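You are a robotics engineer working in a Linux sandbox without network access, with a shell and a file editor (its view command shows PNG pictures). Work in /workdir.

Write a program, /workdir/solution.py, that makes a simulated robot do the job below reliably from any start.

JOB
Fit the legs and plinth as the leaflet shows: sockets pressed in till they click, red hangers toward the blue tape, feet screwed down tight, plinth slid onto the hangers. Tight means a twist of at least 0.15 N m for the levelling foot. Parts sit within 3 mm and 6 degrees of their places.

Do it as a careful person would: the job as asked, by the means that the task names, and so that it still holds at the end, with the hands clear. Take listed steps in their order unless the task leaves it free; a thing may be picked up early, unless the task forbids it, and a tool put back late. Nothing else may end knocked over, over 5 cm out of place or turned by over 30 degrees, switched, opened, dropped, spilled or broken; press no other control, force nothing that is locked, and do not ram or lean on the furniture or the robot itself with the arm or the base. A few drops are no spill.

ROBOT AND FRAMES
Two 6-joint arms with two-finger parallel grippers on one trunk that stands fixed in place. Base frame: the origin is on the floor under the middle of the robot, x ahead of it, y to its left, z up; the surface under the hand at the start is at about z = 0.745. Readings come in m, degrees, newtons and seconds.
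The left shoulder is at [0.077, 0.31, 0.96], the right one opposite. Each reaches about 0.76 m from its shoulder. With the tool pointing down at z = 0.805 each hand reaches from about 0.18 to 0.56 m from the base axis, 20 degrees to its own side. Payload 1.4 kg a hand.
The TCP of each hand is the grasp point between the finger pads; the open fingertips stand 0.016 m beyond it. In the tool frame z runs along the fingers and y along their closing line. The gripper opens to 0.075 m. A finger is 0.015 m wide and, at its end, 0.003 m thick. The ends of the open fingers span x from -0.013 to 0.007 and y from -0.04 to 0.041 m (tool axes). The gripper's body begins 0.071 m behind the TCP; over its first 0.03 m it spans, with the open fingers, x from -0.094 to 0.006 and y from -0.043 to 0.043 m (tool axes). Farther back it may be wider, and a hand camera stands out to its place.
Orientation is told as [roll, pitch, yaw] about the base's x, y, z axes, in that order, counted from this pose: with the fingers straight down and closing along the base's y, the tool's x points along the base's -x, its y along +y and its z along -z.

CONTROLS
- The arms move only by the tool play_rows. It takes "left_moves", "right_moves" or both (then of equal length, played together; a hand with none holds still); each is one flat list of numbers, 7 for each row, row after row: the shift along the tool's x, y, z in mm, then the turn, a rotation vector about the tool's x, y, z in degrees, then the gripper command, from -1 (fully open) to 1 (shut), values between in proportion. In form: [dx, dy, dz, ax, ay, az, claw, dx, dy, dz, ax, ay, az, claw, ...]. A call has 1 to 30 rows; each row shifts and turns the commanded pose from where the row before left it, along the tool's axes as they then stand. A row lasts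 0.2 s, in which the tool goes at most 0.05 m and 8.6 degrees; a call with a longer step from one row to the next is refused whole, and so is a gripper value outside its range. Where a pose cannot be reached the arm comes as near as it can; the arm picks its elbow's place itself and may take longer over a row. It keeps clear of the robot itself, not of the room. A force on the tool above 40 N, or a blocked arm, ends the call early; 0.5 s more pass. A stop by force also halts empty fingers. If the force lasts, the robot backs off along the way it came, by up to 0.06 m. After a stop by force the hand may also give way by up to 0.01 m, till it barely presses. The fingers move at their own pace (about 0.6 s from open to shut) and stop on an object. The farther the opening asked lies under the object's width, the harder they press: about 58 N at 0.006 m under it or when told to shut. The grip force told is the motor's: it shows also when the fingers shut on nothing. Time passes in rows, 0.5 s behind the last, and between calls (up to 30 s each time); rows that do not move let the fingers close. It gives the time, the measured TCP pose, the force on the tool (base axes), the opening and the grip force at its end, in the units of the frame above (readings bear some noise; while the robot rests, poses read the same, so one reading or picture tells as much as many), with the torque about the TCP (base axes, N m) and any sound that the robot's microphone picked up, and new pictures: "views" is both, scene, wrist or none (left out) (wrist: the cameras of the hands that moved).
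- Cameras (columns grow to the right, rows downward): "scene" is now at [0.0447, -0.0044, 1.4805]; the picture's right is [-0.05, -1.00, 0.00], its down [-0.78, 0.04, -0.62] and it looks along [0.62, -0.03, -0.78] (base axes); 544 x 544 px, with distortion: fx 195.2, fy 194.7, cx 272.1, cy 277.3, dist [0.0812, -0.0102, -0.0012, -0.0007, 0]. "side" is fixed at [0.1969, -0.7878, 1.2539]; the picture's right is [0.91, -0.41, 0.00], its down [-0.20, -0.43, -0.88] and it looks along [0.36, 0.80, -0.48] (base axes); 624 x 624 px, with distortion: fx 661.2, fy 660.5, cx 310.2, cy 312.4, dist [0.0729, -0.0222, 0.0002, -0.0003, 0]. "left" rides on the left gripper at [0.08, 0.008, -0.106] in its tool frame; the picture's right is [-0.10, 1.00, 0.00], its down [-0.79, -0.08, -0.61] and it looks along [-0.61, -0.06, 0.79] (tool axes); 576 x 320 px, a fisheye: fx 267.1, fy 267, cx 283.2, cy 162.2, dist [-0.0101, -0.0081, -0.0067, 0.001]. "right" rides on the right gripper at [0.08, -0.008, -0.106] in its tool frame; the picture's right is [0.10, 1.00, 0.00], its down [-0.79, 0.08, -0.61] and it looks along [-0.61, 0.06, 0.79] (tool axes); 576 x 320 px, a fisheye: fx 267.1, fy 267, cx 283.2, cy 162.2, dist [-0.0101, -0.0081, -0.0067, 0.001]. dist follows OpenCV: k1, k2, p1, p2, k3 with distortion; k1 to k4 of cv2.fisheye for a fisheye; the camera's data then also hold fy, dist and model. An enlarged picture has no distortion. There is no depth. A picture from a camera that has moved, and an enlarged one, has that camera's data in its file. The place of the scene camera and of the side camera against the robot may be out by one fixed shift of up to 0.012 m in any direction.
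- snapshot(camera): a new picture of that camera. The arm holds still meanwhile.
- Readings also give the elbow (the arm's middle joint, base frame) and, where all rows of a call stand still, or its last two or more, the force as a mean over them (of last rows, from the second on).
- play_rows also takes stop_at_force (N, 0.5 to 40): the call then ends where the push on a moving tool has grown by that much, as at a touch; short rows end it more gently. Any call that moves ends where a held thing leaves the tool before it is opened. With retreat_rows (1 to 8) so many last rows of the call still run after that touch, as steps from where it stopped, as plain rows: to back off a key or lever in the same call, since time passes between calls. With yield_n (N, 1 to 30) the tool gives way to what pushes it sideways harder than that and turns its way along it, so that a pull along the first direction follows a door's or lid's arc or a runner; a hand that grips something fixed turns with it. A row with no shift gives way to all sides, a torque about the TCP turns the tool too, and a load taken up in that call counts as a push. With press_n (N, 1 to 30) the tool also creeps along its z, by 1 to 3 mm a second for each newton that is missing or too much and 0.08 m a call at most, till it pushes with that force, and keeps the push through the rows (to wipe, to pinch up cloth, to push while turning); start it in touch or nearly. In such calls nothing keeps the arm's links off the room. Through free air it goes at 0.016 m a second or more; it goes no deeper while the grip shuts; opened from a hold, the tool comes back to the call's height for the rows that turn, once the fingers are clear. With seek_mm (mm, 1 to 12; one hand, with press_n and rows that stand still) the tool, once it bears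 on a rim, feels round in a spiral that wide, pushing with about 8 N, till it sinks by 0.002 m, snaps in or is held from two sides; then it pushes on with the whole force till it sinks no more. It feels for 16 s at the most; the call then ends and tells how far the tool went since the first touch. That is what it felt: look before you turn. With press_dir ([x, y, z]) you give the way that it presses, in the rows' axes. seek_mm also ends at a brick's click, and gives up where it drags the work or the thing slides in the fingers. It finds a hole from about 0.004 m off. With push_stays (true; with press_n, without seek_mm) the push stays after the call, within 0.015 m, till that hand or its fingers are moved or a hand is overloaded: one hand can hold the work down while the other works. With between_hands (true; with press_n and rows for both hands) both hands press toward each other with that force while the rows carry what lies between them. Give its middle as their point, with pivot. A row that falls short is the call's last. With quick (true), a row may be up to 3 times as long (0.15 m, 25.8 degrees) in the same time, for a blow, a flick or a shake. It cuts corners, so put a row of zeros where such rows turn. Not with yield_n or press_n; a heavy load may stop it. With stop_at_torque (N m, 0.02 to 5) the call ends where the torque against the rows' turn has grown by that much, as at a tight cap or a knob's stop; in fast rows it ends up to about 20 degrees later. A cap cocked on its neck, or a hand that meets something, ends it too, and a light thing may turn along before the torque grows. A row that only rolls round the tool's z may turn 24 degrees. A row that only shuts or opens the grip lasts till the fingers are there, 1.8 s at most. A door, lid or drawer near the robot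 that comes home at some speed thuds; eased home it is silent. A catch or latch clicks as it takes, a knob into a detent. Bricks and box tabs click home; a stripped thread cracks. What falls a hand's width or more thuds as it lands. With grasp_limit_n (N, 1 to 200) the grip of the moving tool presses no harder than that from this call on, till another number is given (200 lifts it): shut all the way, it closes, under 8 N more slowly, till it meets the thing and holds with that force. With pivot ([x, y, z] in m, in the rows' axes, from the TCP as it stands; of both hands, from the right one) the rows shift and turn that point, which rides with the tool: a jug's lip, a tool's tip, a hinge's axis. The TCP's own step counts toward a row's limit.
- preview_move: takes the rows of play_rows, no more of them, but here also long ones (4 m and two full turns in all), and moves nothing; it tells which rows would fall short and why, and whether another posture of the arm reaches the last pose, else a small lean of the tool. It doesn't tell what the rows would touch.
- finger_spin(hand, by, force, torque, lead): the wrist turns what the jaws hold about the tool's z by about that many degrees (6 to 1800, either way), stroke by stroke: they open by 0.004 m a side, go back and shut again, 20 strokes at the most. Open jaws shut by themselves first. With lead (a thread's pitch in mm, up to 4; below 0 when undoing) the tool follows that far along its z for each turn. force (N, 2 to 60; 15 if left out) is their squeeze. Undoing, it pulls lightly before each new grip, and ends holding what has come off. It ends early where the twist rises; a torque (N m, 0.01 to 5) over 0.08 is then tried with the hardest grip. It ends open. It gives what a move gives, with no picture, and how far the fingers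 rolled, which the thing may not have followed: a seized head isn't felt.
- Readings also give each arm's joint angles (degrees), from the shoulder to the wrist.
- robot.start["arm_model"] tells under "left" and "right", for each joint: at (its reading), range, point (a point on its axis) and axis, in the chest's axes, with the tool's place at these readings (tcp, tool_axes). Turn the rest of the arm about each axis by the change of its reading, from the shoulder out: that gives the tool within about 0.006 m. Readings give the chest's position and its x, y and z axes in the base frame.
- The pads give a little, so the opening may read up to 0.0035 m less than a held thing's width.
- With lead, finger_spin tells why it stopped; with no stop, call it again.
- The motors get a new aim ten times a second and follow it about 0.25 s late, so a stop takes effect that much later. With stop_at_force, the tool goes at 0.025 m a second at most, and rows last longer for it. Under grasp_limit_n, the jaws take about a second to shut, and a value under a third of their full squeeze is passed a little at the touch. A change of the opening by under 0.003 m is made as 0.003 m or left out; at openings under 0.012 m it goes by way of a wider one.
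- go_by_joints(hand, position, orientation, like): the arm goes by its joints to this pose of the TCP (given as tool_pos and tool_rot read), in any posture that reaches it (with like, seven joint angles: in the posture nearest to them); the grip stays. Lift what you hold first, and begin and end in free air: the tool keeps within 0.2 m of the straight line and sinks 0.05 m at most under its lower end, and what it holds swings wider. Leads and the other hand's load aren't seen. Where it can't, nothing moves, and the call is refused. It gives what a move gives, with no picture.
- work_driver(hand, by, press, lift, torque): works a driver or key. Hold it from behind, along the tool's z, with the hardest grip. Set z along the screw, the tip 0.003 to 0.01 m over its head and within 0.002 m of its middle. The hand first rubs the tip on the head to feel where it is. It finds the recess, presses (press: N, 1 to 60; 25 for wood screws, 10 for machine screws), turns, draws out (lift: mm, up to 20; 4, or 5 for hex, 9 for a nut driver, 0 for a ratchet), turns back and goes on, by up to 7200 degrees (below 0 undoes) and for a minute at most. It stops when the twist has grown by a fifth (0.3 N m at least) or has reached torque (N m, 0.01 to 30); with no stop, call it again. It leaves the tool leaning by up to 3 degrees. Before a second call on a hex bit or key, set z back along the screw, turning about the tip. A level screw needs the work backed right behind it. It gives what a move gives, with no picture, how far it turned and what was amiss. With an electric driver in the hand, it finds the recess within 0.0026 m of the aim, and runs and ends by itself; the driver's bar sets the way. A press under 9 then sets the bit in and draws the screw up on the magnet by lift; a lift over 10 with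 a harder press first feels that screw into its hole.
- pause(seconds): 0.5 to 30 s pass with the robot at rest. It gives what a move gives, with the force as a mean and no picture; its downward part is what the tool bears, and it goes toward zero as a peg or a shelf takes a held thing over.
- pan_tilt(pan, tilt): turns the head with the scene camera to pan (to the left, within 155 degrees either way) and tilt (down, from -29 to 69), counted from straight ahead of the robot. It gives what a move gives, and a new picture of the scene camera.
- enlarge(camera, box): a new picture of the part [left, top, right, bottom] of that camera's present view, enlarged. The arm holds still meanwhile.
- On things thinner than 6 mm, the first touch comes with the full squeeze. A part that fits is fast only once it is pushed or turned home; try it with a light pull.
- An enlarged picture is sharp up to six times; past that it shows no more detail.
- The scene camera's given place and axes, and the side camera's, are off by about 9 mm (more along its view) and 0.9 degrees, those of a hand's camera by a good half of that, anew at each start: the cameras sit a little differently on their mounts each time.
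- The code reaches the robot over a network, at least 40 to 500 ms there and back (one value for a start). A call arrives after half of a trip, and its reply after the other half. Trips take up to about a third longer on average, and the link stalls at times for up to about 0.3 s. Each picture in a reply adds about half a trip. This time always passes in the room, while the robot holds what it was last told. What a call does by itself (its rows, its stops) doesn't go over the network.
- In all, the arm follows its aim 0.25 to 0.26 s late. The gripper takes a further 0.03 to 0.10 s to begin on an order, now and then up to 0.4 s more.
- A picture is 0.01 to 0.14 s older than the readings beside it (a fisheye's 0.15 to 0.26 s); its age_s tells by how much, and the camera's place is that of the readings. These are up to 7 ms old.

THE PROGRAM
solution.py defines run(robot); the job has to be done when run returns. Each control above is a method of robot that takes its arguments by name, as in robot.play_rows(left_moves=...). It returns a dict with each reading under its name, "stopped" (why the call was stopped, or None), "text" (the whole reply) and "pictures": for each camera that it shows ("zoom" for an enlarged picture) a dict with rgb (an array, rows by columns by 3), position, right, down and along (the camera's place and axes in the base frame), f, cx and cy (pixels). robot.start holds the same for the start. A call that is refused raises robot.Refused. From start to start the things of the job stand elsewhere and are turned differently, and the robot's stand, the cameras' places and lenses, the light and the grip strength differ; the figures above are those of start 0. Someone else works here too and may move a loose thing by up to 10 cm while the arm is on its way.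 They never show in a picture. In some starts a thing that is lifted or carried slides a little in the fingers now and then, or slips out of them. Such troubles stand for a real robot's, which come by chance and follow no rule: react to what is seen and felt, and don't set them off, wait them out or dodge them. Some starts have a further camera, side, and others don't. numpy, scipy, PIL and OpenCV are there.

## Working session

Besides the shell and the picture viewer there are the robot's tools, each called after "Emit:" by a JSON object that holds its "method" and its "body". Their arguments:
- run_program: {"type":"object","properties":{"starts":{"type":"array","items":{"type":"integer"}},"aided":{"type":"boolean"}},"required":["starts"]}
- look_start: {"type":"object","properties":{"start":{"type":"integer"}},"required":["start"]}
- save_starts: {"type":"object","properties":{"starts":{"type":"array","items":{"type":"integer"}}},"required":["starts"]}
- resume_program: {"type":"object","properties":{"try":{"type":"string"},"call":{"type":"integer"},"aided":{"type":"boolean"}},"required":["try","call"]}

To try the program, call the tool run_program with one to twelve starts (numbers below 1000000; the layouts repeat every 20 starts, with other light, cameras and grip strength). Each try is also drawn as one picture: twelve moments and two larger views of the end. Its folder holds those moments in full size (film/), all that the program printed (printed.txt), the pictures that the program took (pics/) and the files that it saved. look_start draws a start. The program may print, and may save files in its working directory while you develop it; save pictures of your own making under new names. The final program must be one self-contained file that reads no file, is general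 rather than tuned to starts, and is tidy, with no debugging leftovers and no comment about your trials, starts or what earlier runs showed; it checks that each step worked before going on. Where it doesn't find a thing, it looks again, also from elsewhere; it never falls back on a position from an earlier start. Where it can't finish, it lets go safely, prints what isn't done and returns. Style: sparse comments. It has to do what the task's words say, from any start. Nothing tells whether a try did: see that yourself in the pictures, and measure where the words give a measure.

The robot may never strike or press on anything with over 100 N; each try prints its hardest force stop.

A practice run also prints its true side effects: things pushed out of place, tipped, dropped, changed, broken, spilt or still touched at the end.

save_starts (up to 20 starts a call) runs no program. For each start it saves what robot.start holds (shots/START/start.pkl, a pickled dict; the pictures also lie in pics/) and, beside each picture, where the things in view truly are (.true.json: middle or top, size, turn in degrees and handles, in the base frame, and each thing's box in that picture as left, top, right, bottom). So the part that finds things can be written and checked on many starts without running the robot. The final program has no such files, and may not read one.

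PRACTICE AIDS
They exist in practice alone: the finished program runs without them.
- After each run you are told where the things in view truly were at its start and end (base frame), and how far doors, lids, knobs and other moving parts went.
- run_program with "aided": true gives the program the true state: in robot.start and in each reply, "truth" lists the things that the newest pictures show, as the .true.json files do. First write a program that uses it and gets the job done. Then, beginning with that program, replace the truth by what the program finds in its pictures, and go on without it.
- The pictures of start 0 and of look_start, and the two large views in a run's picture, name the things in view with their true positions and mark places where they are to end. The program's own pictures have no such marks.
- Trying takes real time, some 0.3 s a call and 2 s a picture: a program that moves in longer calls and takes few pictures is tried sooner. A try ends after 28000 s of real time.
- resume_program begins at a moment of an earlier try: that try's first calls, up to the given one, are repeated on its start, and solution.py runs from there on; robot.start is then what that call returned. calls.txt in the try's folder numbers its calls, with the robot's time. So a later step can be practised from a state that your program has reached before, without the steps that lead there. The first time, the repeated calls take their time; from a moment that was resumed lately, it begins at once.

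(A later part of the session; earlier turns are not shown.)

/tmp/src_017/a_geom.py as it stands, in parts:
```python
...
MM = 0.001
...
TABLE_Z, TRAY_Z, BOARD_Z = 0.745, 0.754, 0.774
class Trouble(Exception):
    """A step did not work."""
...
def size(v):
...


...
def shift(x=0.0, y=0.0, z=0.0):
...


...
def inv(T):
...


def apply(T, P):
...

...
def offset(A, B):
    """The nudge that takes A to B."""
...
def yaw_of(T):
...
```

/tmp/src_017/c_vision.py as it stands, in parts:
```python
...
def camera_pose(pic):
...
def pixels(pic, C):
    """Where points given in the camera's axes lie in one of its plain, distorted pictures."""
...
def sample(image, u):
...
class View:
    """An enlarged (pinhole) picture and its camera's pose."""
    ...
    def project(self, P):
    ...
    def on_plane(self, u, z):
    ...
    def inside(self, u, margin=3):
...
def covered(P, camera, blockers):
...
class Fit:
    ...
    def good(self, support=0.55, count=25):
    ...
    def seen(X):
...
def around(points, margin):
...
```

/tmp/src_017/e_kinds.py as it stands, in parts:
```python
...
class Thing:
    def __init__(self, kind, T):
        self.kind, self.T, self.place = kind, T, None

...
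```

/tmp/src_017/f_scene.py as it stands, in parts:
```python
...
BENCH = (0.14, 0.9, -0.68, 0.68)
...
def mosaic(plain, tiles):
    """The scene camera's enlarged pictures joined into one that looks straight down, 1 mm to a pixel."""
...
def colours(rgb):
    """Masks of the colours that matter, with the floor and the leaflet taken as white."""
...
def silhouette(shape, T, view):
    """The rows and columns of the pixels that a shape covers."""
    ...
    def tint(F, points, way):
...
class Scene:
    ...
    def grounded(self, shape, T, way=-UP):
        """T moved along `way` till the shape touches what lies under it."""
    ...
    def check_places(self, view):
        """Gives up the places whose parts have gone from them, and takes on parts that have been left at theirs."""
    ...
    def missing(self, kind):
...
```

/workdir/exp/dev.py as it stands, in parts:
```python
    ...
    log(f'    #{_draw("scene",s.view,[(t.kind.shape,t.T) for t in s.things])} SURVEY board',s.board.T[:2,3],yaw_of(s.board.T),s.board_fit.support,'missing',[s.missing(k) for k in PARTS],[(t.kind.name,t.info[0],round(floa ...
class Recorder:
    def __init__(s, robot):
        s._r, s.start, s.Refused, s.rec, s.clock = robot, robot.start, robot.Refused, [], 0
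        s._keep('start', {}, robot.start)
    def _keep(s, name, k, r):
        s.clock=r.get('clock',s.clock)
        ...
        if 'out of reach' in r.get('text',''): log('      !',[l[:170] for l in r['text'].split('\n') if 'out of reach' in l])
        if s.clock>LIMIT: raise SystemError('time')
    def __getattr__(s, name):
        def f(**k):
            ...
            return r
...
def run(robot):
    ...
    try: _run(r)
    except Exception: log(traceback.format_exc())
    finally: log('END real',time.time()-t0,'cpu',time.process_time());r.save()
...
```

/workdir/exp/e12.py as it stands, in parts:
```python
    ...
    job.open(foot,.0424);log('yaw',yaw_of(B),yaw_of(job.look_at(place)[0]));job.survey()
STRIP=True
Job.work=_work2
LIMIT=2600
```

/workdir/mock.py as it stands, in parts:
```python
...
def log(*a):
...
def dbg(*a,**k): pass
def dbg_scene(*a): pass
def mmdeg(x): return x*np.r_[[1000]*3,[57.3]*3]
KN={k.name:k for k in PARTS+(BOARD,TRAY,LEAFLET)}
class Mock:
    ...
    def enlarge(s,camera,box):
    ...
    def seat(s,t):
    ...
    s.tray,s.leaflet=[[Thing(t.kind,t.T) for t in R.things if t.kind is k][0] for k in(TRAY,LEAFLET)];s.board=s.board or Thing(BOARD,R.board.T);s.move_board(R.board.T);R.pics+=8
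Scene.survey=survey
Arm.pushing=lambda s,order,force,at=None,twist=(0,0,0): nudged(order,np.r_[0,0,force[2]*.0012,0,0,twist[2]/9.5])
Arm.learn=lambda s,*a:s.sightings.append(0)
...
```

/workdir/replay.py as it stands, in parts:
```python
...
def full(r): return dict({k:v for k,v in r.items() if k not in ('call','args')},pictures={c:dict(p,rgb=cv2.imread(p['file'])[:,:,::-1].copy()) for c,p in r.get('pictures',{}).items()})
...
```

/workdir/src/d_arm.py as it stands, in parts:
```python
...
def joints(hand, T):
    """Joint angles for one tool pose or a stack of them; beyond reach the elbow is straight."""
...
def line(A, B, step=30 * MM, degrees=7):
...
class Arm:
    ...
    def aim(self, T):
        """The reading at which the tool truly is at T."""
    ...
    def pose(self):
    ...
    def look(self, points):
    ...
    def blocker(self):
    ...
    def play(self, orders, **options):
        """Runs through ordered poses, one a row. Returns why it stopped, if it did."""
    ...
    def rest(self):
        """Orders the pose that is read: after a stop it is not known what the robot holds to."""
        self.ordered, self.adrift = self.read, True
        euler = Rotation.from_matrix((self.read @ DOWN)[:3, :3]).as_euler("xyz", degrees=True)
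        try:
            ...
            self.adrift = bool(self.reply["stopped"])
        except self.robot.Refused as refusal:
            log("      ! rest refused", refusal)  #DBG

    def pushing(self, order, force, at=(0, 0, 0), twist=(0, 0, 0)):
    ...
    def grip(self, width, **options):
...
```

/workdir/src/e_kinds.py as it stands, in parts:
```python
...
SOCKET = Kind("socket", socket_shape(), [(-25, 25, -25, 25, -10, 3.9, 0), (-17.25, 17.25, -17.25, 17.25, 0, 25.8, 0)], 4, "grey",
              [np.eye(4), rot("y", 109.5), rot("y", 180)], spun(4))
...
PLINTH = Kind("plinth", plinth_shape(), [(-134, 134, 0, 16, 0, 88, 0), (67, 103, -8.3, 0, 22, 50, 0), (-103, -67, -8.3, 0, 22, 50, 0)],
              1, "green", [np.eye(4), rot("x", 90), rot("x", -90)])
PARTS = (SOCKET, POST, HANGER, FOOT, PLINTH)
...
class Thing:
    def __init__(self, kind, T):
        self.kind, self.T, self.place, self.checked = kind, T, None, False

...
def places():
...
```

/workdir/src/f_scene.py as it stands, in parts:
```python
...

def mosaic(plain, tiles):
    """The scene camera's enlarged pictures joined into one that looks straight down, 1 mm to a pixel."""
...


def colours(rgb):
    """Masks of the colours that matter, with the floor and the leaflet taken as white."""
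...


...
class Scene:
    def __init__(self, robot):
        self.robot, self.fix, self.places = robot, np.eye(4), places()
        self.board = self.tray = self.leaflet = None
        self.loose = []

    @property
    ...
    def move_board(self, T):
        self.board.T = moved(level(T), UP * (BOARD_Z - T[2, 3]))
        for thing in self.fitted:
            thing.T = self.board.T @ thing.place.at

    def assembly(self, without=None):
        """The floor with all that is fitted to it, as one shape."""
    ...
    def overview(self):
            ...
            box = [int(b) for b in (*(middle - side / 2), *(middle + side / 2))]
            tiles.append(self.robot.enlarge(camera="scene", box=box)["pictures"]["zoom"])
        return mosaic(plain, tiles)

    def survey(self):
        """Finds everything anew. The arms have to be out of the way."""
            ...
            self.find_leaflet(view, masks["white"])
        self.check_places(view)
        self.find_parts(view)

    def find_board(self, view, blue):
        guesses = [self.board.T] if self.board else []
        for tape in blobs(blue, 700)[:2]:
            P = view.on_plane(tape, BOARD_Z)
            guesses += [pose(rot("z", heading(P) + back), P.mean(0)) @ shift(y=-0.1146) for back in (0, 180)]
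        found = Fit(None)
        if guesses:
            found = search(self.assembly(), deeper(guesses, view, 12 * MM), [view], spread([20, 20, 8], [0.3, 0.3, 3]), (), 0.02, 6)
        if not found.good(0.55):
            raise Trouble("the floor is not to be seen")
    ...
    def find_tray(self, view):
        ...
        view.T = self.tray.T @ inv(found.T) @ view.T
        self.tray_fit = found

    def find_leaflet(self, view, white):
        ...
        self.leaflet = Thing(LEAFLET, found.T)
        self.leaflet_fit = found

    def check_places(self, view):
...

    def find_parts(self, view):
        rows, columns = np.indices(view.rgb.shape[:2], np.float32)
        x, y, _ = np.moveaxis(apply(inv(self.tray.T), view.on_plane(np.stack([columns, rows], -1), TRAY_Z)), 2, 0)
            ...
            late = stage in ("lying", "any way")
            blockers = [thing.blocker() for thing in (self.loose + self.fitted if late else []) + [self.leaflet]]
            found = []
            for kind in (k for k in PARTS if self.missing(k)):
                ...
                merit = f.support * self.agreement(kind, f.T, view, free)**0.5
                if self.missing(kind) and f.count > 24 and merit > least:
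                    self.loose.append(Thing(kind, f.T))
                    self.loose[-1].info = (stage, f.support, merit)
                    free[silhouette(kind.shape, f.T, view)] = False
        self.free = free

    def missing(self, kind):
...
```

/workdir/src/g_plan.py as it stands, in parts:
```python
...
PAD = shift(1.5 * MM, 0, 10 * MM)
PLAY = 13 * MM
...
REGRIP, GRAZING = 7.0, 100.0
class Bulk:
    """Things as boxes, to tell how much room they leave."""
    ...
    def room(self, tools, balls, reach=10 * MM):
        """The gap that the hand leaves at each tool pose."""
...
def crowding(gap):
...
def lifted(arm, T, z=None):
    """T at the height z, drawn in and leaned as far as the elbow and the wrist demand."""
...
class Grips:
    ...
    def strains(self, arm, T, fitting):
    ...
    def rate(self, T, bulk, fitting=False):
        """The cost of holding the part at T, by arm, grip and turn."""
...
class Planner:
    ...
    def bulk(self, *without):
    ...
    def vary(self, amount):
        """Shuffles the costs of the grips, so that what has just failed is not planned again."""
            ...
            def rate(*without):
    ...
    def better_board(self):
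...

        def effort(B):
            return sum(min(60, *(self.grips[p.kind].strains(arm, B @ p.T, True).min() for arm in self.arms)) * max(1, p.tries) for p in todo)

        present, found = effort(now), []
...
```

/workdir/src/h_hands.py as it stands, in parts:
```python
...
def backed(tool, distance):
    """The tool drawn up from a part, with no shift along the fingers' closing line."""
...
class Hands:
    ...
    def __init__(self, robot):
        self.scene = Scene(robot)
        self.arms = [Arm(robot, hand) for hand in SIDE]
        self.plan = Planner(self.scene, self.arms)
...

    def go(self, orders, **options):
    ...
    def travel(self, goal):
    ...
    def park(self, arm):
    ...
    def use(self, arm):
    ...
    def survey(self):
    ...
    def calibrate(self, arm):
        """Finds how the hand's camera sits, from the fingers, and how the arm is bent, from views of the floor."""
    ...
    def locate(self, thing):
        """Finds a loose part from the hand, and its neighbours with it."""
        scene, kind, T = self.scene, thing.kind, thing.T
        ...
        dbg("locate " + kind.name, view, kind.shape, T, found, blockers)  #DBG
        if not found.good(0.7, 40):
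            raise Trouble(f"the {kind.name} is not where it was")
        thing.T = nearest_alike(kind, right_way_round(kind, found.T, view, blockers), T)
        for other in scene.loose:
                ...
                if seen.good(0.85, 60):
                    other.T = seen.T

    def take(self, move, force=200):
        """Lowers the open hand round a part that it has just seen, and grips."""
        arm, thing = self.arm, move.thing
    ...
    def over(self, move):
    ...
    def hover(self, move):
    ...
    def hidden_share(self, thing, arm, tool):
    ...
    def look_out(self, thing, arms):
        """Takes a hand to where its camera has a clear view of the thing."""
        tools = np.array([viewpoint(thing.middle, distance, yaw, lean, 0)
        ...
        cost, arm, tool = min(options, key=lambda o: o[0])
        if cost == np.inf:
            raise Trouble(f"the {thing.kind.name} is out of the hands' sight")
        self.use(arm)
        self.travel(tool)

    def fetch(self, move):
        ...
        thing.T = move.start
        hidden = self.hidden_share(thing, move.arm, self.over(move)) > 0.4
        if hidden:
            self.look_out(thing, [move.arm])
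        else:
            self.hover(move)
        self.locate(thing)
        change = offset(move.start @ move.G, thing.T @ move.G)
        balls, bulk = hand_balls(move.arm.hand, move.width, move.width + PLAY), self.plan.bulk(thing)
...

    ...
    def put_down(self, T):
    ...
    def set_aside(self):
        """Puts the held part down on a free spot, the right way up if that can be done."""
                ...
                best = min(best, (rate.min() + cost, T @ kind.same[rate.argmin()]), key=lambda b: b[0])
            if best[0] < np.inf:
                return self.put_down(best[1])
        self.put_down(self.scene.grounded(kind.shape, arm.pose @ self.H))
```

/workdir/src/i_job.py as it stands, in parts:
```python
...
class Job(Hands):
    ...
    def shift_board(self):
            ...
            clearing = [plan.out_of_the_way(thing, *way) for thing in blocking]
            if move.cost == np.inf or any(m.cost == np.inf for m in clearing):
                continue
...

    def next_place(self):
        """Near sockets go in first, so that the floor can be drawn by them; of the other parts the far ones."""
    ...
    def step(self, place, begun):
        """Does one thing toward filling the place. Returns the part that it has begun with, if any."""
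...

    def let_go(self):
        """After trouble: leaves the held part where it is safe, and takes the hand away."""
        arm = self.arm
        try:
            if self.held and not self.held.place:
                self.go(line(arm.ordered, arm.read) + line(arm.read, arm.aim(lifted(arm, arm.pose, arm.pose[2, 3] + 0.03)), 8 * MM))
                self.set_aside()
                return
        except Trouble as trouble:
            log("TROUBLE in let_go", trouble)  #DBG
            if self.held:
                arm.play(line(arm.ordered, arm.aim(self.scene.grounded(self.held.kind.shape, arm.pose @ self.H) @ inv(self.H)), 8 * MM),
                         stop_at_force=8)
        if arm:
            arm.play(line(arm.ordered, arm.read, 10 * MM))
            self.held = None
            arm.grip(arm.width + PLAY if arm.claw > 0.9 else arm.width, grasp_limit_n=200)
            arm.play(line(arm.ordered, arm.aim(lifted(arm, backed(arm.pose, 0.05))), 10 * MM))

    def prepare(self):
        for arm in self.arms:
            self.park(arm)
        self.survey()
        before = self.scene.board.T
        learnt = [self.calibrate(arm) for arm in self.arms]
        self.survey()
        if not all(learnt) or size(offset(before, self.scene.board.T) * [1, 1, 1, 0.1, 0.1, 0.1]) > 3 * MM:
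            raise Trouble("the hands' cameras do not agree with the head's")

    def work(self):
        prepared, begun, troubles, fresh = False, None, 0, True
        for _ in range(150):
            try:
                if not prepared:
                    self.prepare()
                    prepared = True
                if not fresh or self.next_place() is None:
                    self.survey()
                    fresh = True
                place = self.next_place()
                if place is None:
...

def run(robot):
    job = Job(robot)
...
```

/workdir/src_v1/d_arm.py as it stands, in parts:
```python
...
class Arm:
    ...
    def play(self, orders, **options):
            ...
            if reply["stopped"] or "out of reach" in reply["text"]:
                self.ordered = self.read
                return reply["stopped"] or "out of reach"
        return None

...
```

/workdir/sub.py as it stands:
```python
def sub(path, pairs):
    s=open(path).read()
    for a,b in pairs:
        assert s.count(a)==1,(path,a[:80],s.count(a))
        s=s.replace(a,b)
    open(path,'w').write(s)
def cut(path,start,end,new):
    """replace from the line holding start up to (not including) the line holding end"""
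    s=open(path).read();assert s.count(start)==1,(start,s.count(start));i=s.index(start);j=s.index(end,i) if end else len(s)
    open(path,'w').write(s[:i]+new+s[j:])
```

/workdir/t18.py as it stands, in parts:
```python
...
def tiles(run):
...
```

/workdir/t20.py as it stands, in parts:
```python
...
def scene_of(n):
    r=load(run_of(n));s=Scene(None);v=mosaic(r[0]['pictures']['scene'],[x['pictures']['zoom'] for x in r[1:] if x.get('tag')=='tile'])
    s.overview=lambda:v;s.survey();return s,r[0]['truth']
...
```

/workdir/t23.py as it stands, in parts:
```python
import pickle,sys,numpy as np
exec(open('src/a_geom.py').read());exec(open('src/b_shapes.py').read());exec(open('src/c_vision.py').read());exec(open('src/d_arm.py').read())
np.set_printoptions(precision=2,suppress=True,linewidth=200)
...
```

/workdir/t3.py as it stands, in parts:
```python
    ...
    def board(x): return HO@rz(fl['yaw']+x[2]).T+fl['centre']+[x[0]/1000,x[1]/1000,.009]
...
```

View /tmp/a.png

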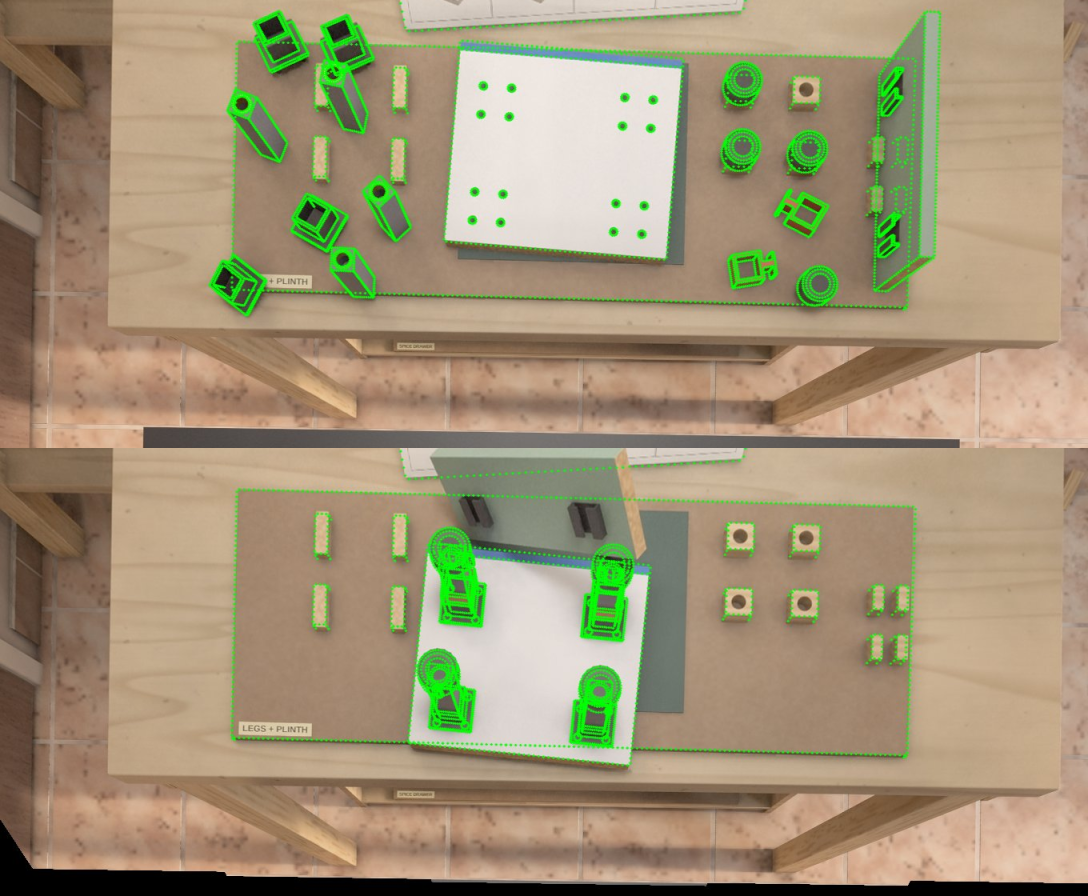

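```bash
cd /workdir && python3 - <<'E'
from sub import *
cut('src/f_scene.py','def mosaic(plain, tiles):','def colours(rgb):','''def mosaic(views, tint):
    """Views from one spot joined into one that looks straight down, 1 mm to a pixel, in the colours that `tint` gives for points."""
    x0, x1, y0, y1 = BENCH
    eye = views[0].T[:3, 3]
    xs, ys = np.arange(x1, x0, -MM, dtype=np.float32), np.arange(y1, y0, -MM, dtype=np.float32)
    P = np.stack(np.broadcast_arrays(xs[:, None], ys, np.float32(TRAY_Z)), -1)
    total, weights = np.zeros(P.shape, np.float32), np.full(P.shape[:2] + (1,), 1e-6, np.float32)
    coarse = P[::12, ::12].reshape(-1, 3)
    for view in views:
        u = view.project(coarse)
        shared = view.inside(u)
        if shared.sum() < 10:
            continue
        gain = np.median((tint(coarse[shared]) + 5) / (sample(cv2.blur(view.rgb, (5, 5)), u[shared][None])[0] + 5), axis=0)
        u = view.project(P)
        weight = np.clip(np.minimum(u, view.limit - u).min(-1, keepdims=True) / 30, 0, 1).astype(np.float32)**2
        total += sample(view.rgb, u) * gain * weight
        weights += weight
    pic = {"rgb": total / weights, "f": (eye[2] - TRAY_Z) / MM, "cx": (y1 - eye[1]) / MM, "cy": (x1 - eye[0]) / MM}
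    return View(pic, pose(np.array([[0, -1, 0], [-1, 0, 0], [0, 0, -1]]), eye))


''')
sub('src/f_scene.py',[
('''        self.robot, self.fix, self.places = robot, np.eye(4), places()
        self.board = self.tray = self.leaflet = None
        self.loose = []
''','''        self.robot, self.places = robot, places()
        self.forget()

    def forget(self):
        self.fix, self.loose = np.eye(4), []
        self.board = self.tray = self.leaflet = self.view = self.masks = None
'''),
('''            tiles.append(self.robot.enlarge(camera="scene", box=box)["pictures"]["zoom"])
        return mosaic(plain, tiles)
''','''            tiles.append(self.robot.enlarge(camera="scene", box=box)["pictures"]["zoom"])
        return mosaic([View(tile, camera_pose(tile)) for tile in tiles],
                      lambda P: sample(np.float32(plain["rgb"]), pixels(plain, apply(inv(camera_pose(plain)), P))[None])[0])
'''),
('''        self.check_places(view)
        self.find_parts(view)
''','''        self.check_places(view)
        before, self.loose = self.loose, []
        self.find_parts(view, self.searched(view), before)

    def find_more(self, close, hand):
        """Adds the missing parts that show in a view from a hand."""
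        view = mosaic([close], lambda P: sample(self.view.rgb, self.view.project(P)[None])[0])
        self.masks = colours(np.where(view.rgb > 0, view.rgb, self.view.rgb))
        free = self.searched(view)
        free[free] = ~covered(view.on_plane(np.argwhere(free)[:, ::-1], TRAY_Z), view.T, [hand])
        self.find_parts(view, free, (), [hand])
'''),
('''    def find_parts(self, view):
        rows, columns''','''    def searched(self, view):
        """The pixels in which parts are looked for: on the tray or near it, and not on what is known."""
        rows, columns'''),
('''        for thing in self.fitted:
            free[silhouette(thing.kind.shape, thing.T, view)] = False
        before, self.loose = self.loose, []
        for stage, least''','''        for thing in self.fitted + self.loose:
            free[silhouette(thing.kind.shape, thing.T, view)] = False
        return free

    def find_parts(self, view, free, before, screens=()):
        for stage, least'''),
('''            blockers = [thing.blocker() for thing in (self.loose + self.fitted if late else []) + [self.leaflet]]
''','''            blockers = [thing.blocker() for thing in (self.loose + self.fitted if late else []) + [self.leaflet]] + list(screens)
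'''),
('''                if self.missing(kind) and f.count > 24 and merit > least:
                    self.loose.append(Thing(kind, f.T))
                    self.loose[-1].info = (stage, f.support, merit)
''','''                thing = Thing(kind, f.T)
                if self.missing(kind) and f.count > 24 and merit > least and all(size(t.middle - thing.middle) > 15 * MM for t in self.loose):
                    self.loose.append(thing)
                    thing.info = (stage, f.support, merit)  #DBG
'''),
('''        self.free = free
''','''        self.free = free  #DBG
'''),
('''        self.tray_fit = found
''','''        self.tray_fit = found  #DBG
'''),
('''        self.leaflet_fit = found
''','''        self.leaflet_fit = found  #DBG
'''),
])
sub('src/e_kinds.py',[('self.kind, self.T, self.place, self.checked = kind, T, None, False','self.kind, self.T, self.place = kind, T, None')])
sub('src/h_hands.py',[
('''        """Finds a loose part from the hand, and its neighbours with it."""''','''        """Finds a loose part from the hand, and its neighbours with it. Returns whether it is there."""'''),
('''        if not found.good(0.7, 40):
            raise Trouble(f"the {kind.name} is not where it was")
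''','''        if not found.good(0.7, 40):
            return False
'''),
('''                    other.T = seen.T

''','''                    other.T = seen.T
        return True

'''),
('''        """Takes a hand to where its camera has a clear view of the thing."""''','''        """Takes a hand to where its camera has a clear view of the thing. Returns whether one can get there."""'''),
('''        if cost == np.inf:
            raise Trouble(f"the {thing.kind.name} is out of the hands' sight")
        self.use(arm)
        self.travel(tool)
''','''        if cost < np.inf:
            self.use(arm)
            self.travel(tool)
        return cost < np.inf

    def look_again(self, kind):
        """Checks the loose parts of a kind from close by, and looks over the bench from the hands for any that are missing."""
        scene = self.scene
        for thing in [thing for thing in scene.loose if thing.kind is kind]:
            if self.look_out(thing, self.arms) and not self.locate(thing):
                scene.loose.remove(thing)
        for y, x in itertools.product(np.linspace(0.45, -0.45, 6), (-0.08, 0.12)):
            spot = Thing(SOCKET, scene.tray.T @ shift(x, y))
            if scene.missing(kind) and self.look_out(spot, self.arms):
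                scene.find_more(self.arm.look(around(spot.middle, 0.15)), self.arm.blocker())
                dbg_more(scene)  #DBG
'''),
('''        hidden = self.hidden_share(thing, move.arm, self.over(move)) > 0.4
        if hidden:
            self.look_out(thing, [move.arm])
        else:
            self.hover(move)
        self.locate(thing)
''','''        hidden = self.hidden_share(thing, move.arm, self.over(move)) > 0.4 and self.look_out(thing, [move.arm])
        if not hidden:
            self.hover(move)
        if not self.locate(thing):
            raise Trouble(f"the {thing.kind.name} is not where it was")
'''),
('''            if best[0] < np.inf:
                return self.put_down(best[1])
        self.put_down(self.scene.grounded(kind.shape, arm.pose @ self.H))''','''            if best[0] < GRAZING:
                break
        self.put_down(best[1] if best[0] < np.inf else self.scene.grounded(kind.shape, arm.pose @ self.H))'''),
])
sub('src/i_job.py',[
('if move.cost == np.inf or any(m.cost == np.inf for m in clearing):','if max(m.cost for m in [move] + clearing) >= GRAZING:'),
])
cut('src/i_job.py','    def let_go(self):','def run(robot):','''    def let_go(self):
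        """After trouble: leaves the held part where it is safe, and takes the hand away."""
        arm = self.arm
        if self.held and not self.held.place:
            try:
                self.go(line(arm.ordered, arm.read) + line(arm.read, arm.aim(lifted(arm, arm.pose, arm.pose[2, 3] + 0.03)), 8 * MM))
                return self.set_aside()
            except Trouble:
                log("TROUBLE in let_go", traceback.format_exc()[-60:])  #DBG
                if self.held:
                    arm.play(line(arm.ordered, arm.aim(self.scene.grounded(self.held.kind.shape, arm.pose @ self.H) @ inv(self.H)), 8 * MM),
                             stop_at_force=8)
        if arm:
            arm.play(line(arm.ordered, arm.read, 10 * MM))
            self.held = None
            arm.grip(arm.width + PLAY if arm.claw > 0.9 else arm.width, grasp_limit_n=200)
            arm.play(line(arm.ordered, arm.aim(lifted(arm, backed(arm.pose, 0.05))), 10 * MM))

    def prepare(self, attempt):
        for arm in self.arms:
            self.park(arm)
        if attempt:
            self.robot.pan_tilt(pan=(-1)**attempt * 8, tilt=50)
            self.scene.forget()
        self.survey()
        before = self.scene.board.T
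        learnt = [self.calibrate(arm) for arm in self.arms]
        self.survey()
        if not all(learnt) or size(offset(before, self.scene.board.T) * [1, 1, 1, 0.1, 0.1, 0.1]) > 3 * MM:
            raise Trouble("the hands' cameras do not agree with the head's")

    def work(self):
        prepared, begun, troubles, fresh = False, None, 0, True
        for _ in range(150):
            try:
                if not prepared:
                    self.prepare(troubles)
                    prepared, troubles, fresh = True, 0, True
                if not fresh or self.next_place() is None:
                    self.survey()
                place = self.next_place()
                if place is None:
                    return
                if not fresh and troubles > 1 and not place.thing:
                    self.look_again(place.kind)
                done, fresh = sum(p.done for p in self.scene.places), True
                begun = self.step(place, begun)
                if sum(p.done for p in self.scene.places) > done:
                    troubles = 0
                    self.plan.vary(0)
            except Exception as trouble:
                log("TROUBLE", trouble if isinstance(trouble, Trouble) else traceback.format_exc())  #DBG
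                troubles, fresh = troubles + 1, False
                self.let_go()
                self.plan.vary(1.5 * (troubles - 1))
                if troubles > 8:
                    print("Giving up:", trouble)
                    return


''')
sub('src/h_hands.py',[('''        self.scene = Scene(robot)
''','''        self.robot, self.scene = robot, Scene(robot)
''')])
sub('src/d_arm.py',[('''        except self.robot.Refused as refusal:
            log("      ! rest refused", refusal)  #DBG
''','''        except self.robot.Refused:
            log("      ! rest refused", traceback.format_exc()[-150:])  #DBG
            self.adrift = True
'''),('''        self.ordered, self.adrift = self.read, True
''','''        self.ordered = self.read
''')])
sub('exp/dev.py',[("raise SystemError('time')","raise SystemExit('time')"),("    except Exception: log(traceback.format_exc())","    except BaseException: log(traceback.format_exc())"),
("class Recorder:","def dbg_more(s): log('    MORE missing',[s.missing(k) for k in PARTS],[(t.kind.name,t.info) for t in s.loose[-2:] if hasattr(t,'info')])\nclass Recorder:")])
sub('exp/e12.py',[('STRIP=True','STRIP=False'),('LIMIT=2600','LIMIT=3600')])
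sub('mock.py',[("def dbg_scene(*a): pass","def dbg_scene(*a): pass\ndbg_more=dbg_scene"),("Scene.survey=survey","Scene.survey=survey\nScene.find_more=lambda *a:None")])
sub('t20.py',[("v=mosaic(r[0]['pictures']['scene'],[x['pictures']['zoom'] for x in r[1:] if x.get('tag')=='tile'])","plain=r[0]['pictures']['scene'];v=mosaic([View(x['pictures']['zoom'],camera_pose(x['pictures']['zoom'])) for x in r[1:] if x.get('tag')=='tile'],lambda P: sample(np.float32(plain['rgb']), pixels(plain, apply(inv(camera_pose(plain)), P))[None])[0])")])
E
./build.sh exp/dev.py exp/e12.py && (python3 mock.py 0 1 2 3 4 5 6 7 8 9 > /tmp/m1 2>&1 & python3 mock.py 10 11 12 13 14 15 16 17 18 19 > /tmp/m2 2>&1; wait); cat /tmp/m1 /tmp/m2
```

```text
0 23s sim 1397 calls 850 pics 245 done 15: Lso7 Lso1 Rfo~0 DRAG right [-80. -40.   0.   0.   0.   0.] Lso~13 Rso1 Lso15 Lpo3 Lpo~8 Rpo0 Lpo0 Lpo4 Rha~14 Lha6 Rha9 Rfo11 Rfo2 Rfo2 Rfo4 Rpl17
1 39s sim 1602 calls 968 pics 261 done 15: Lso1 Lso~10 Rso1 Lso~0 Rha~1 Lpo~3 DRAG right [-80.  40.   0.   0.   0.   0.] Lso2 Lso~15 Rso2 Lpo~11 Rpo3 Lpo3 Lpo4 Lpo~41 Lpo~17 Lpo0 Rha6 Rha~19 Lha7 Rfo4 REACH [ 28.  62.  28.  90. -22.  87.] Rfo~19 Lfo4 Rfo1 Rfo15 Rpl~83 Lpl~75 Lpl49
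2 23s sim 1342 calls 818 pics 239 done 15: Lso0 Lso10 Rha~1 DRAG right [-80. -20.   0.   0.   0.  10.] Lso0 Lso~11 Rso1 Rpo2 Lpo1 Lpo8 Lpo0 Rha8 Rha~11 Lha3 Rfo1 Rfo4 REACH [ 43.  62.  27.  89. -22.  86.] Rfo3 Rfo5 Rpl15
3 20s sim 1319 calls 793 pics 227 done 15: Lso0 Lso1 Lso1 Lso~13 Rso1 Rpo1 Lpo0 Lpo1 Lpo0 Rha10 Rha~22 Lha3 Rfo2 Rfo14 Rfo0 Rfo3 Rpl~23 Rpl16
4 20s sim 1342 calls 832 pics 237 done 15: Lso1 Lso1 Lso6 Lso7 Lpo3 Lpo8 Lpo0 Lpo1 Rha~20 Lha12 Lha1 Rfo~18 Lfo4 Rfo5 Rfo6 Rfo1 Rpl~15 Lpl8
5 28s sim 1427 calls 860 pics 247 done 15: Lso1 Lso1 Lpo~0 Lfo~2 DRAG left [-80.  40.   0.   0.   0.   0.] Lso1 Lso5 Lpo2 Lpo0 Lpo0 Lpo~26 Lpo14 Lha10 Rha~13 Lha2 Lfo4 Lfo1 Rfo2 Rfo~21 Lfo0 Rpl~18 Lpl11
6 21s sim 1348 calls 821 pics 233 done 15: Lso0 Lso1 Lso5 Lso3 Lpo0 Rpo5 Lpo0 Lpo0 Rha~11 Lha3 Rha9 Lfo15 Rfo7 Rfo13 Rfo1 Rpl~25 Lpl~18 Lpl11
7 25s sim 1367 calls 833 pics 233 done 15: Lso1 Lso1 Lso1 Lso~8 Lso1 Lpo1 Lpo0 Lpo0 Lpo~34 Lpo0 Rha~12 Lha3 Lha10 Rfo5 Lfo8 Rfo1 Rfo~28 Lfo12 Rpl~13 Lpl6
8 29s sim 1402 calls 837 pics 241 done 15: Lso1 Lso4 Lpo~0 Rfo~0 DRAG right [-80. -20.   0.   0.   0.  10.] Lso2 Lso~9 Rso1 Lpo~7 Rpo0 Lpo0 Lpo4 Lpo2 Rha2 Rha5 Rfo0 Rfo4 Rfo0 Rfo~19 Lfo3 Rpl7
9 21s sim 1306 calls 796 pics 229 done 15: Lso0 Lso1 Lso11 Lso9 Lpo0 Lpo2 Lpo0 Lpo~23 Lpo0 Lha8 Rha~18 Lha6 Lfo2 Lfo4 Rfo12 Rfo1 Rpl~13 Lpl6
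10 21s sim 1290 calls 788 pics 235 done 15: Lso0 Lso2 Lso~0 DRAG right [-80.  40.   0.   0.   0.   0.] Lso1 Lso3 Lpo4 Lpo0 Lpo0 Lpo0 Rha2 Rha~10 Lha2 Rfo1 Rfo12 Rfo0 Rfo2 Rpl12
11 29s sim 1353 calls 827 pics 241 done 15: Lso0 Lso2 Lfo~0 DRAG right [-80.  20.   0.   0.   0.   0.] Lso1 Lso4 Lpo4 Lpo0 Lpo~26 HIT leaflet -2 ['fetch', 'take'] Lpo~16 Lpo0 Lpo~150 HIT leaflet -1 ['put_down', 'travel'] Lpo13 Rha6 Rha~10 Lha2 Rfo1 Lfo0 Rfo0 Rfo4 Rpl11
12 26s sim 1452 calls 865 pics 245 done 15: Lso1 Lso0 Lpo~0 Rpo~0 DRAG right [-80.  40.   0.   0.   0. -10.] Lso2 Lso1 Lpo0 Rpo0 Lpo0 Lpo0 Rha~10 Lha2 Rha~11 Rha3 Rfo~15 Lfo1 Rfo2 Rfo9 Rfo2 Rpl~22 Rpl12
13 26s sim 1451 calls 871 pics 247 done 15: Lso0 Lso1 Lpo~0 Lpo~0 DRAG left [-80.  20.   0.   0.   0.   0.] Lso8 Lso~18 Lso2 Lpo3 Lpo0 Lpo0 Lpo0 Rha~15 Rha7 Rha~12 Lha2 Lfo4 Rfo~15 Lfo1 Rfo7 Rfo11 Rpl~20 Lpl13
14 29s sim 1469 calls 895 pics 253 done 15: Rso1 Lso~10 Rso1 Rfo~0 Rha~1 Rfo~2 DRAG right [-80. -40.   0.   0.   0.   0.] Lso12 Lso~10 Rso1 Rpo11 Lpo12 Lpo~13 Rpo0 Lpo~17 Rpo0 Rha2 Rha~12 Rha4 Rfo1 Rfo3 Rfo0 Rfo9 Rpl~16 Rpl3
15 20s sim 1282 calls 785 pics 227 done 15: Lso0 Lso0 Lso3 Lso~12 Lso1 Lpo0 Lpo1 Lpo0 Lpo0 Rha7 Rha~8 Rha1 Lfo6 Rfo3 Rfo3 Rfo3 Rpl0
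16 27s sim 1344 calls 819 pics 233 done 15: Lso0 Lso0 Lso7 Lso1 Lpo0 Lpo~9 Rpo1 Lpo~18 Lpo0 Lpo~28 Lpo~17 Lpo0 Lha10 Rha5 Lfo1 Rfo2 Rfo4 Rfo~21 Rfo3 Rpl20
17 21s sim 1353 calls 819 pics 239 done 15: Lso0 Lso0 DRAG right [-80.  20.   0.   0.   0.   0.] Lso1 Lso~12 Lso1 Lpo1 Lpo0 Lpo0 Lpo~17 Lpo0 Rha11 Lha1 Rfo2 Lfo12 Rfo4 Rfo9 Rpl~16 Lpl9
18 27s sim 1387 calls 840 pics 243 done 15: Lso2 Lso0 Rpo~0 Rfo~0 Rha~3 DRAG right [-80. -40.   0.   0.   0.   0.] Lso~8 Rso1 Lso2 Lpo0 Rpo0 Lpo0 Lpo3 Rha7 Rha~9 Rha2 Rfo4 Rfo0 Rfo1 Rfo1 Rpl4
Giving up: no socket can be brought to its place
19 14s sim 291 calls 155 pics 118 done 3: Lso0 Lso0 Lso0 TROUBLE no socket can be brought to its place TROUBLE no socket can be brought to its place TROUBLE no socket can be brought to its place TROUBLE no socket can be brought to its place TROUBLE no socket can be brought to its place TROUBLE no socket can be brought to its place TROUBLE no socket can be brought to its place TROUBLE no socket can be brought to its place TROUBLE no socket can be brought to its place
```

```bash
cd /workdir && V=1 python3 mock.py 1 2>&1 | grep -n "MOVE\|board effort\|detour\|DRAG" | tail -32 | cut -c1-200; python3 - <<'E'
import cv2
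a=cv2.imread('/tmp/s1.jpg');print(a.shape if a is not None else None)
cv2.imwrite('/tmp/a.png',cv2.resize(a,None,fx=.75,fy=.75,interpolation=cv2.INTER_AREA))
E
```

```text
74:  board effort 20.574251127526146 27.891748740283067
75:MOVE left post 3.5330148656025115 True [0.39 0.19 0.75] [ 0.39 -0.09  0.78] 21.977675201831772 22.500000000000004
81:  board effort 20.574251127526146 27.891748740283067
82:MOVE left post 41.16913216737476 False [0.7  0.29 0.76] [0.38 0.47 0.76] 43.89586865321853 45.0
85:  board effort 20.574251127526146 27.891748740283067
86:MOVE left post 16.840009042270843 False [0.38 0.47 0.76] [0.4  0.23 0.75] 30.00000000000013 59.99999999999999
89:  board effort 20.574251127526146 27.891748740283067
90:MOVE left post 0.0 True [0.4  0.23 0.75] [0.39 0.08 0.78] 0.0 0.0
96:  board effort 20.574251127526146 27.891748740283067
97:MOVE right hanger 6.0205074040339 True [ 0.48 -0.31  0.75] [ 0.51 -0.09  0.8 ] 23.004965971329142 22.500000000000004
104:  board effort 20.574251127526146 27.891748740283067
105:MOVE right hanger 19.340882427056187 False [ 0.4  -0.53  0.74] [ 0.41 -0.01  0.77] 0.0 0.0
108:  board effort 20.574251127526146 27.891748740283067
109:MOVE left hanger 7.175179315566752 True [ 0.41 -0.01  0.77] [0.51 0.08 0.8 ] 22.500000000000234 22.500000000000004
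116:  board effort 20.574251127526146 27.891748740283067
117:MOVE right foot 4.0698720792720735 True [ 0.54 -0.28  0.75] [ 0.51 -0.09  0.84] 20.981498122463478 22.500000000000004
150:  board effort 17.413931245491554 21.479931747165008
151:MOVE right foot 18.885458716834844 False [ 0.39 -0.24  0.75] [ 0.38 -0.    0.77] 1.2742489178166838 0.0
154:  board effort 17.413931245491554 21.479931747165008
155:MOVE left foot 4.20710394347831 True [ 0.38 -0.    0.77] [0.51 0.08 0.84] 22.499999999999922 22.500000000000004
189:  board effort 14.253611363456958 21.342596925457777
190:MOVE right foot 1.1514071768697223 True [ 0.55 -0.37  0.75] [ 0.39 -0.09  0.84] 1.4879626804355943 0.0
220:  board effort 14.032158076259726 18.786589550199622
221:MOVE right foot 15.422037765174547 True [ 0.66 -0.35  0.75] [0.39 0.08 0.84] 35.77108547827453 37.5
251:  board effort 13.782158076259726 18.33284534154358
252:MOVE right plinth 82.90478187137697 False [ 0.52 -0.42  0.76] [ 0.4  -0.31  0.75] 13.332816179341933 14.999999999999996
255:  board effort 13.782158076259726 18.33284534154358
256:MOVE left plinth 75.07261866864496 False [ 0.4  -0.31  0.75] [0.61 0.43 0.74] 59.99999999999956 59.99999999999999
258:  detour 5.175877759371955 5
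260:  board effort 13.782158076259726 18.33284534154358
261:MOVE left plinth 48.987538434856674 True [0.61 0.43 0.74] [ 0.55 -0.    0.77] 52.49999999999956 52.5
268:1 42s sim 1602 calls 968 pics 261 done 15: Lso1 Lso~10 Rso1 Lso~0 Rha~1 Lpo~3 DRAG right [-80.  40.   0.   0.   0.   0.] Lso2 Lso~15 Rso2 Lpo~11 Rpo3 Lpo3 Lpo4 Lpo~41 Lpo~17 Lpo0 Rha6 Rha~19 Lha7 
(760, 1360, 3)
```

View /tmp/a.png

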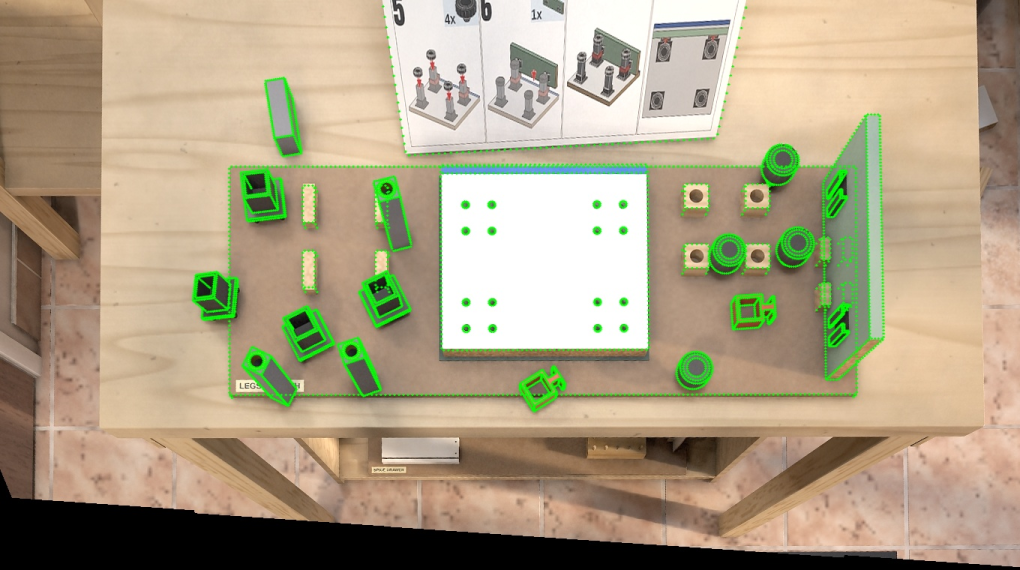

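```bash
cd /workdir && cat > /tmp/pre1.py <<'E'
_tw=Planner.towards
def tw(s,place,begun=None):
    if place.kind is PLINTH and not hasattr(s,'shown'):
        s.shown=1;g=s.grips[PLINTH];t=[t for t in s.scene.loose if t.kind is PLINTH][0];b=s.bulk(t);seat=s.scene.board.T@place.T
        print('seat',seat[:3,3],yaw_of(seat),'from',t.T[:3,3],yaw_of(t.T))
        r=g.rate(seat,b,True)[...,0];st=np.array([g.strains(a,seat,True) for a in s.arms])[...,0];r0=g.rate(t.T,b)[...,0]
        for a in range(2):
            for i in np.argsort(st[a])[:8]:
                G=g.tools[i,0];print(s.arms[a].hand,(G@PAD)[:3,3]*1000,'z',G[:3,2],'y',G[1,1],'strain',st[a,i].round(1),'rate',r[a,i].round(1),'start',r0[a,i].round(1),joints(s.arms[a].hand,seat@G).round())
    return _tw(s,place,begun)
Planner.towards=tw
E
PRE="exec(open('/tmp/pre1.py').read())" python3 mock.py 1 2>&1 | cut -c1-220 | head -20
```

```text
seat [ 0.55 -0.    0.77] -89.69553164977849 from [ 0.52 -0.42  0.76] 179.7372560462685
left [-50.   8.  72.] z [ 0.61 -0.   -0.79] y -1.0 strain 13.8 rate inf start inf [ -13.   60.   58.   53.  -36. -106.]
left [-50.   8.  72.] z [ 0.71 -0.   -0.71] y -1.0 strain 15.0 rate inf start inf [ -11.   60.   62.   47.  -44. -106.]
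left [-50.   8.  72.] z [ 0.5  -0.   -0.87] y -1.0 strain 17.7 rate inf start inf [ -14.   61.   52.   59.  -29. -107.]
left [-50.   8.  72.] z [ 0.79  0.   -0.61] y 1.0 strain 39.5 rate inf start inf [-16.  57.  58.  46. -50.  64.]
left [-25.   8.  72.] z [ 0.79  0.   -0.61] y 1.0 strain 39.5 rate 42.3 start inf [-19.  58.  55.  44. -49.  61.]
left [ 0.  8. 72.] z [ 0.61  0.   -0.79] y 1.0 strain inf rate inf start inf [-25.  76.  14.  72. -33.  59.]
left [ 0.  8. 72.] z [ 0.38  0.   -0.92] y 1.0 strain inf rate inf start inf [-29.  75.  14.  79. -19.  58.]
left [ 0.  8. 72.] z [ 0.5   0.   -0.87] y 1.0 strain inf rate inf start inf [-27.  76.  14.  76. -26.  59.]
right [50.  8. 72.] z [-0.71  0.   -0.71] y 1.0 strain 14.4 rate inf start inf [ 10.  61.  60.  49.  44. 104.]
right [50.  8. 72.] z [-0.61  0.   -0.79] y 1.0 strain 14.6 rate inf start inf [ 12.  61.  57.  54.  37. 104.]
right [50.  8. 72.] z [-0.5   0.   -0.87] y 1.0 strain 18.8 rate inf start inf [ 13.  61.  52.  60.  29. 105.]
right [ 0.  8. 72.] z [ 0.61  0.   -0.79] y 1.0 strain inf rate inf start inf [ 37.  79.  14. 112. -29. 133.]
right [ 0.  8. 72.] z [ 0.13  0.   -0.99] y 1.0 strain inf rate inf start inf [ 29.  76.  14.  94.  -7. 119.]
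right [ 0.  8. 72.] z [ 0.5   0.   -0.87] y 1.0 strain inf rate inf start inf [ 35.  78.  14. 107. -24. 129.]
right [ 0.  8. 72.] z [ 0.38  0.   -0.92] y 1.0 strain inf rate inf start inf [ 33.  77.  14. 102. -19. 125.]
right [ 0.  8. 72.] z [ 0.26  0.   -0.97] y 1.0 strain inf rate inf start inf [ 31.  76.  14.  98. -13. 122.]
1 41s sim 1602 calls 968 pics 261 done 15: Lso1 Lso~10 Rso1 Lso~0 Rha~1 Lpo~3 DRAG right [-80.  40.   0.   0.   0.   0.] Lso2 Lso~15 Rso2 Lpo~11 Rpo3 Lpo3 Lpo4 Lpo~41 Lpo~17 Lpo0 Rha6 Rha~19 Lha7 Rfo4 REACH [ 28.  62.  2
```

```bash
cd /workdir && python3 - <<'E'
from sub import *
sub('src/g_plan.py',[
('''        def effort(B):
            return sum(min(60, *(self.grips[p.kind].strains(arm, B @ p.T, True).min() for arm in self.arms)) * max(1, p.tries) for p in todo)
''','''        legs, plinth = Bulk([Thing(p.kind, now @ p.T) for p in scene.places[:-1]], 1.5 * MM), self.grips[PLINTH]
        cramped = {(arm, PLINTH): crowding(legs.room(now @ scene.places[-1].T @ plinth.tools, plinth.balls[arm][:, None])) for arm in self.arms}

        def effort(B):
            return sum(min(60, *((self.grips[p.kind].strains(arm, B @ p.T, True) + cramped.get((arm, p.kind), 0)).min() for arm in self.arms))
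                       * max(1, p.tries) for p in todo)
''')])
E
(python3 mock.py 0 1 2 3 4 5 6 7 8 9 > /tmp/m1 2>&1 & python3 mock.py 10 11 12 13 14 15 16 17 18 > /tmp/m2 2>&1; wait); cat /tmp/m1 /tmp/m2 | sed -e 's/[LR]so[0-9]* //g; s/[LR]po[0-9] //g; s/[LR]fo[0-9] //g; s/[LR]ha[0-9] //g; s/  */ /g'
```

```text
0 21s sim 1318 calls 810 pics 239 done 15: DRAG right [-80. 20. 0. 0. 0. -20.] Lso~13 Rha~14 Rfo19 Rfo10 Rpl9
1 36s sim 1629 calls 974 pics 261 done 15: Lso~10 Lso~0 Rha~1 Lpo~3 DRAG right [-80. 20. 0. 0. 0. 30.] Lso~18 Lpo~14 Lpo12 Lpo~41 Rpo~17 Rha11 Rha~11 Rfo10 Rfo15 Rpl~46 Rpl~38 Rpl~29 Lpl11
2 25s sim 1296 calls 800 pics 239 done 15: Rfo~0 Rha~1 DRAG right [-80. -40. 0. 0. 0. 0.] Lso~11 Rha17 Rpl5
3 23s sim 1335 calls 805 pics 237 done 15: Rpo~0 DRAG right [-80. 20. 0. 0. 0. 0.] Rha~20 Rpl~11 Rpl4
4 21s sim 1342 calls 832 pics 237 done 15: Rha~20 Lha12 Rfo~18 Rpl~15 Lpl8
5 28s sim 1427 calls 860 pics 247 done 15: Lpo~0 Lfo~2 DRAG left [-80. 40. 0. 0. 0. 0.] Lpo~26 Lpo14 Lha10 Rha~13 Rfo~21 Rpl~18 Lpl11
6 24s sim 1366 calls 814 pics 237 done 15: Lpo~0 Rso~3 DRAG left [-80. 40. 0. 0. 0. 0.] Lfo14 Rfo11 Rpl~11 Lpl4
7 27s sim 1367 calls 833 pics 233 done 15: Lso~8 Lpo~34 Rha~12 Lha10 Rfo~28 Lfo12 Rpl~13 Lpl6
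8 30s sim 1402 calls 837 pics 241 done 15: Lpo~0 Rfo~0 DRAG right [-80. -20. 0. 0. 0. 10.] Lso~9 Lpo~7 Rfo~19 Rpl7
9 20s sim 1306 calls 796 pics 229 done 15: Lpo~23 Rha~18 Rfo12 Rpl~13 Lpl6
10 22s sim 1290 calls 788 pics 235 done 15: Lso~0 DRAG right [-80. 40. 0. 0. 0. 0.] Rha~10 Rfo12 Rpl12
11 28s sim 1353 calls 827 pics 241 done 15: Lfo~0 DRAG right [-80. 20. 0. 0. 0. 0.] Lpo~26 HIT leaflet -2 ['fetch', 'take'] Lpo~16 Lpo~150 HIT leaflet -1 ['put_down', 'travel'] Lpo13 Rha~10 Rpl11
12 26s sim 1452 calls 865 pics 245 done 15: Lpo~0 Rpo~0 DRAG right [-80. 40. 0. 0. 0. -10.] Rha~10 Rha~11 Rfo~15 Rpl~22 Rpl12
13 28s sim 1451 calls 871 pics 247 done 15: Lpo~0 Lpo~0 DRAG left [-80. 20. 0. 0. 0. 0.] Lso~18 Rha~15 Rha~12 Rfo~15 Rfo11 Rpl~20 Lpl13
14 30s sim 1469 calls 895 pics 253 done 15: Lso~10 Rfo~0 Rha~1 Rfo~2 DRAG right [-80. -40. 0. 0. 0. 0.] Lso~10 Rpo11 Lpo12 Lpo~13 Lpo~17 Rha~12 Rpl~16 Rpl3
15 20s sim 1282 calls 785 pics 227 done 15: Lso~12 Rha~8 Rpl0
16 27s sim 1344 calls 819 pics 233 done 15: Lpo~9 Lpo~18 Lpo~28 Lpo~17 Lha10 Rfo~21 Rpl20
17 21s sim 1353 calls 819 pics 239 done 15: DRAG right [-80. 20. 0. 0. 0. 0.] Lso~12 Lpo~17 Rha11 Lfo12 Rpl~16 Lpl9
18 27s sim 1387 calls 840 pics 243 done 15: Rpo~0 Rfo~0 Rha~3 DRAG right [-80. -40. 0. 0. 0. 0.] Lso~8 Rha~9 Rpl4
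```

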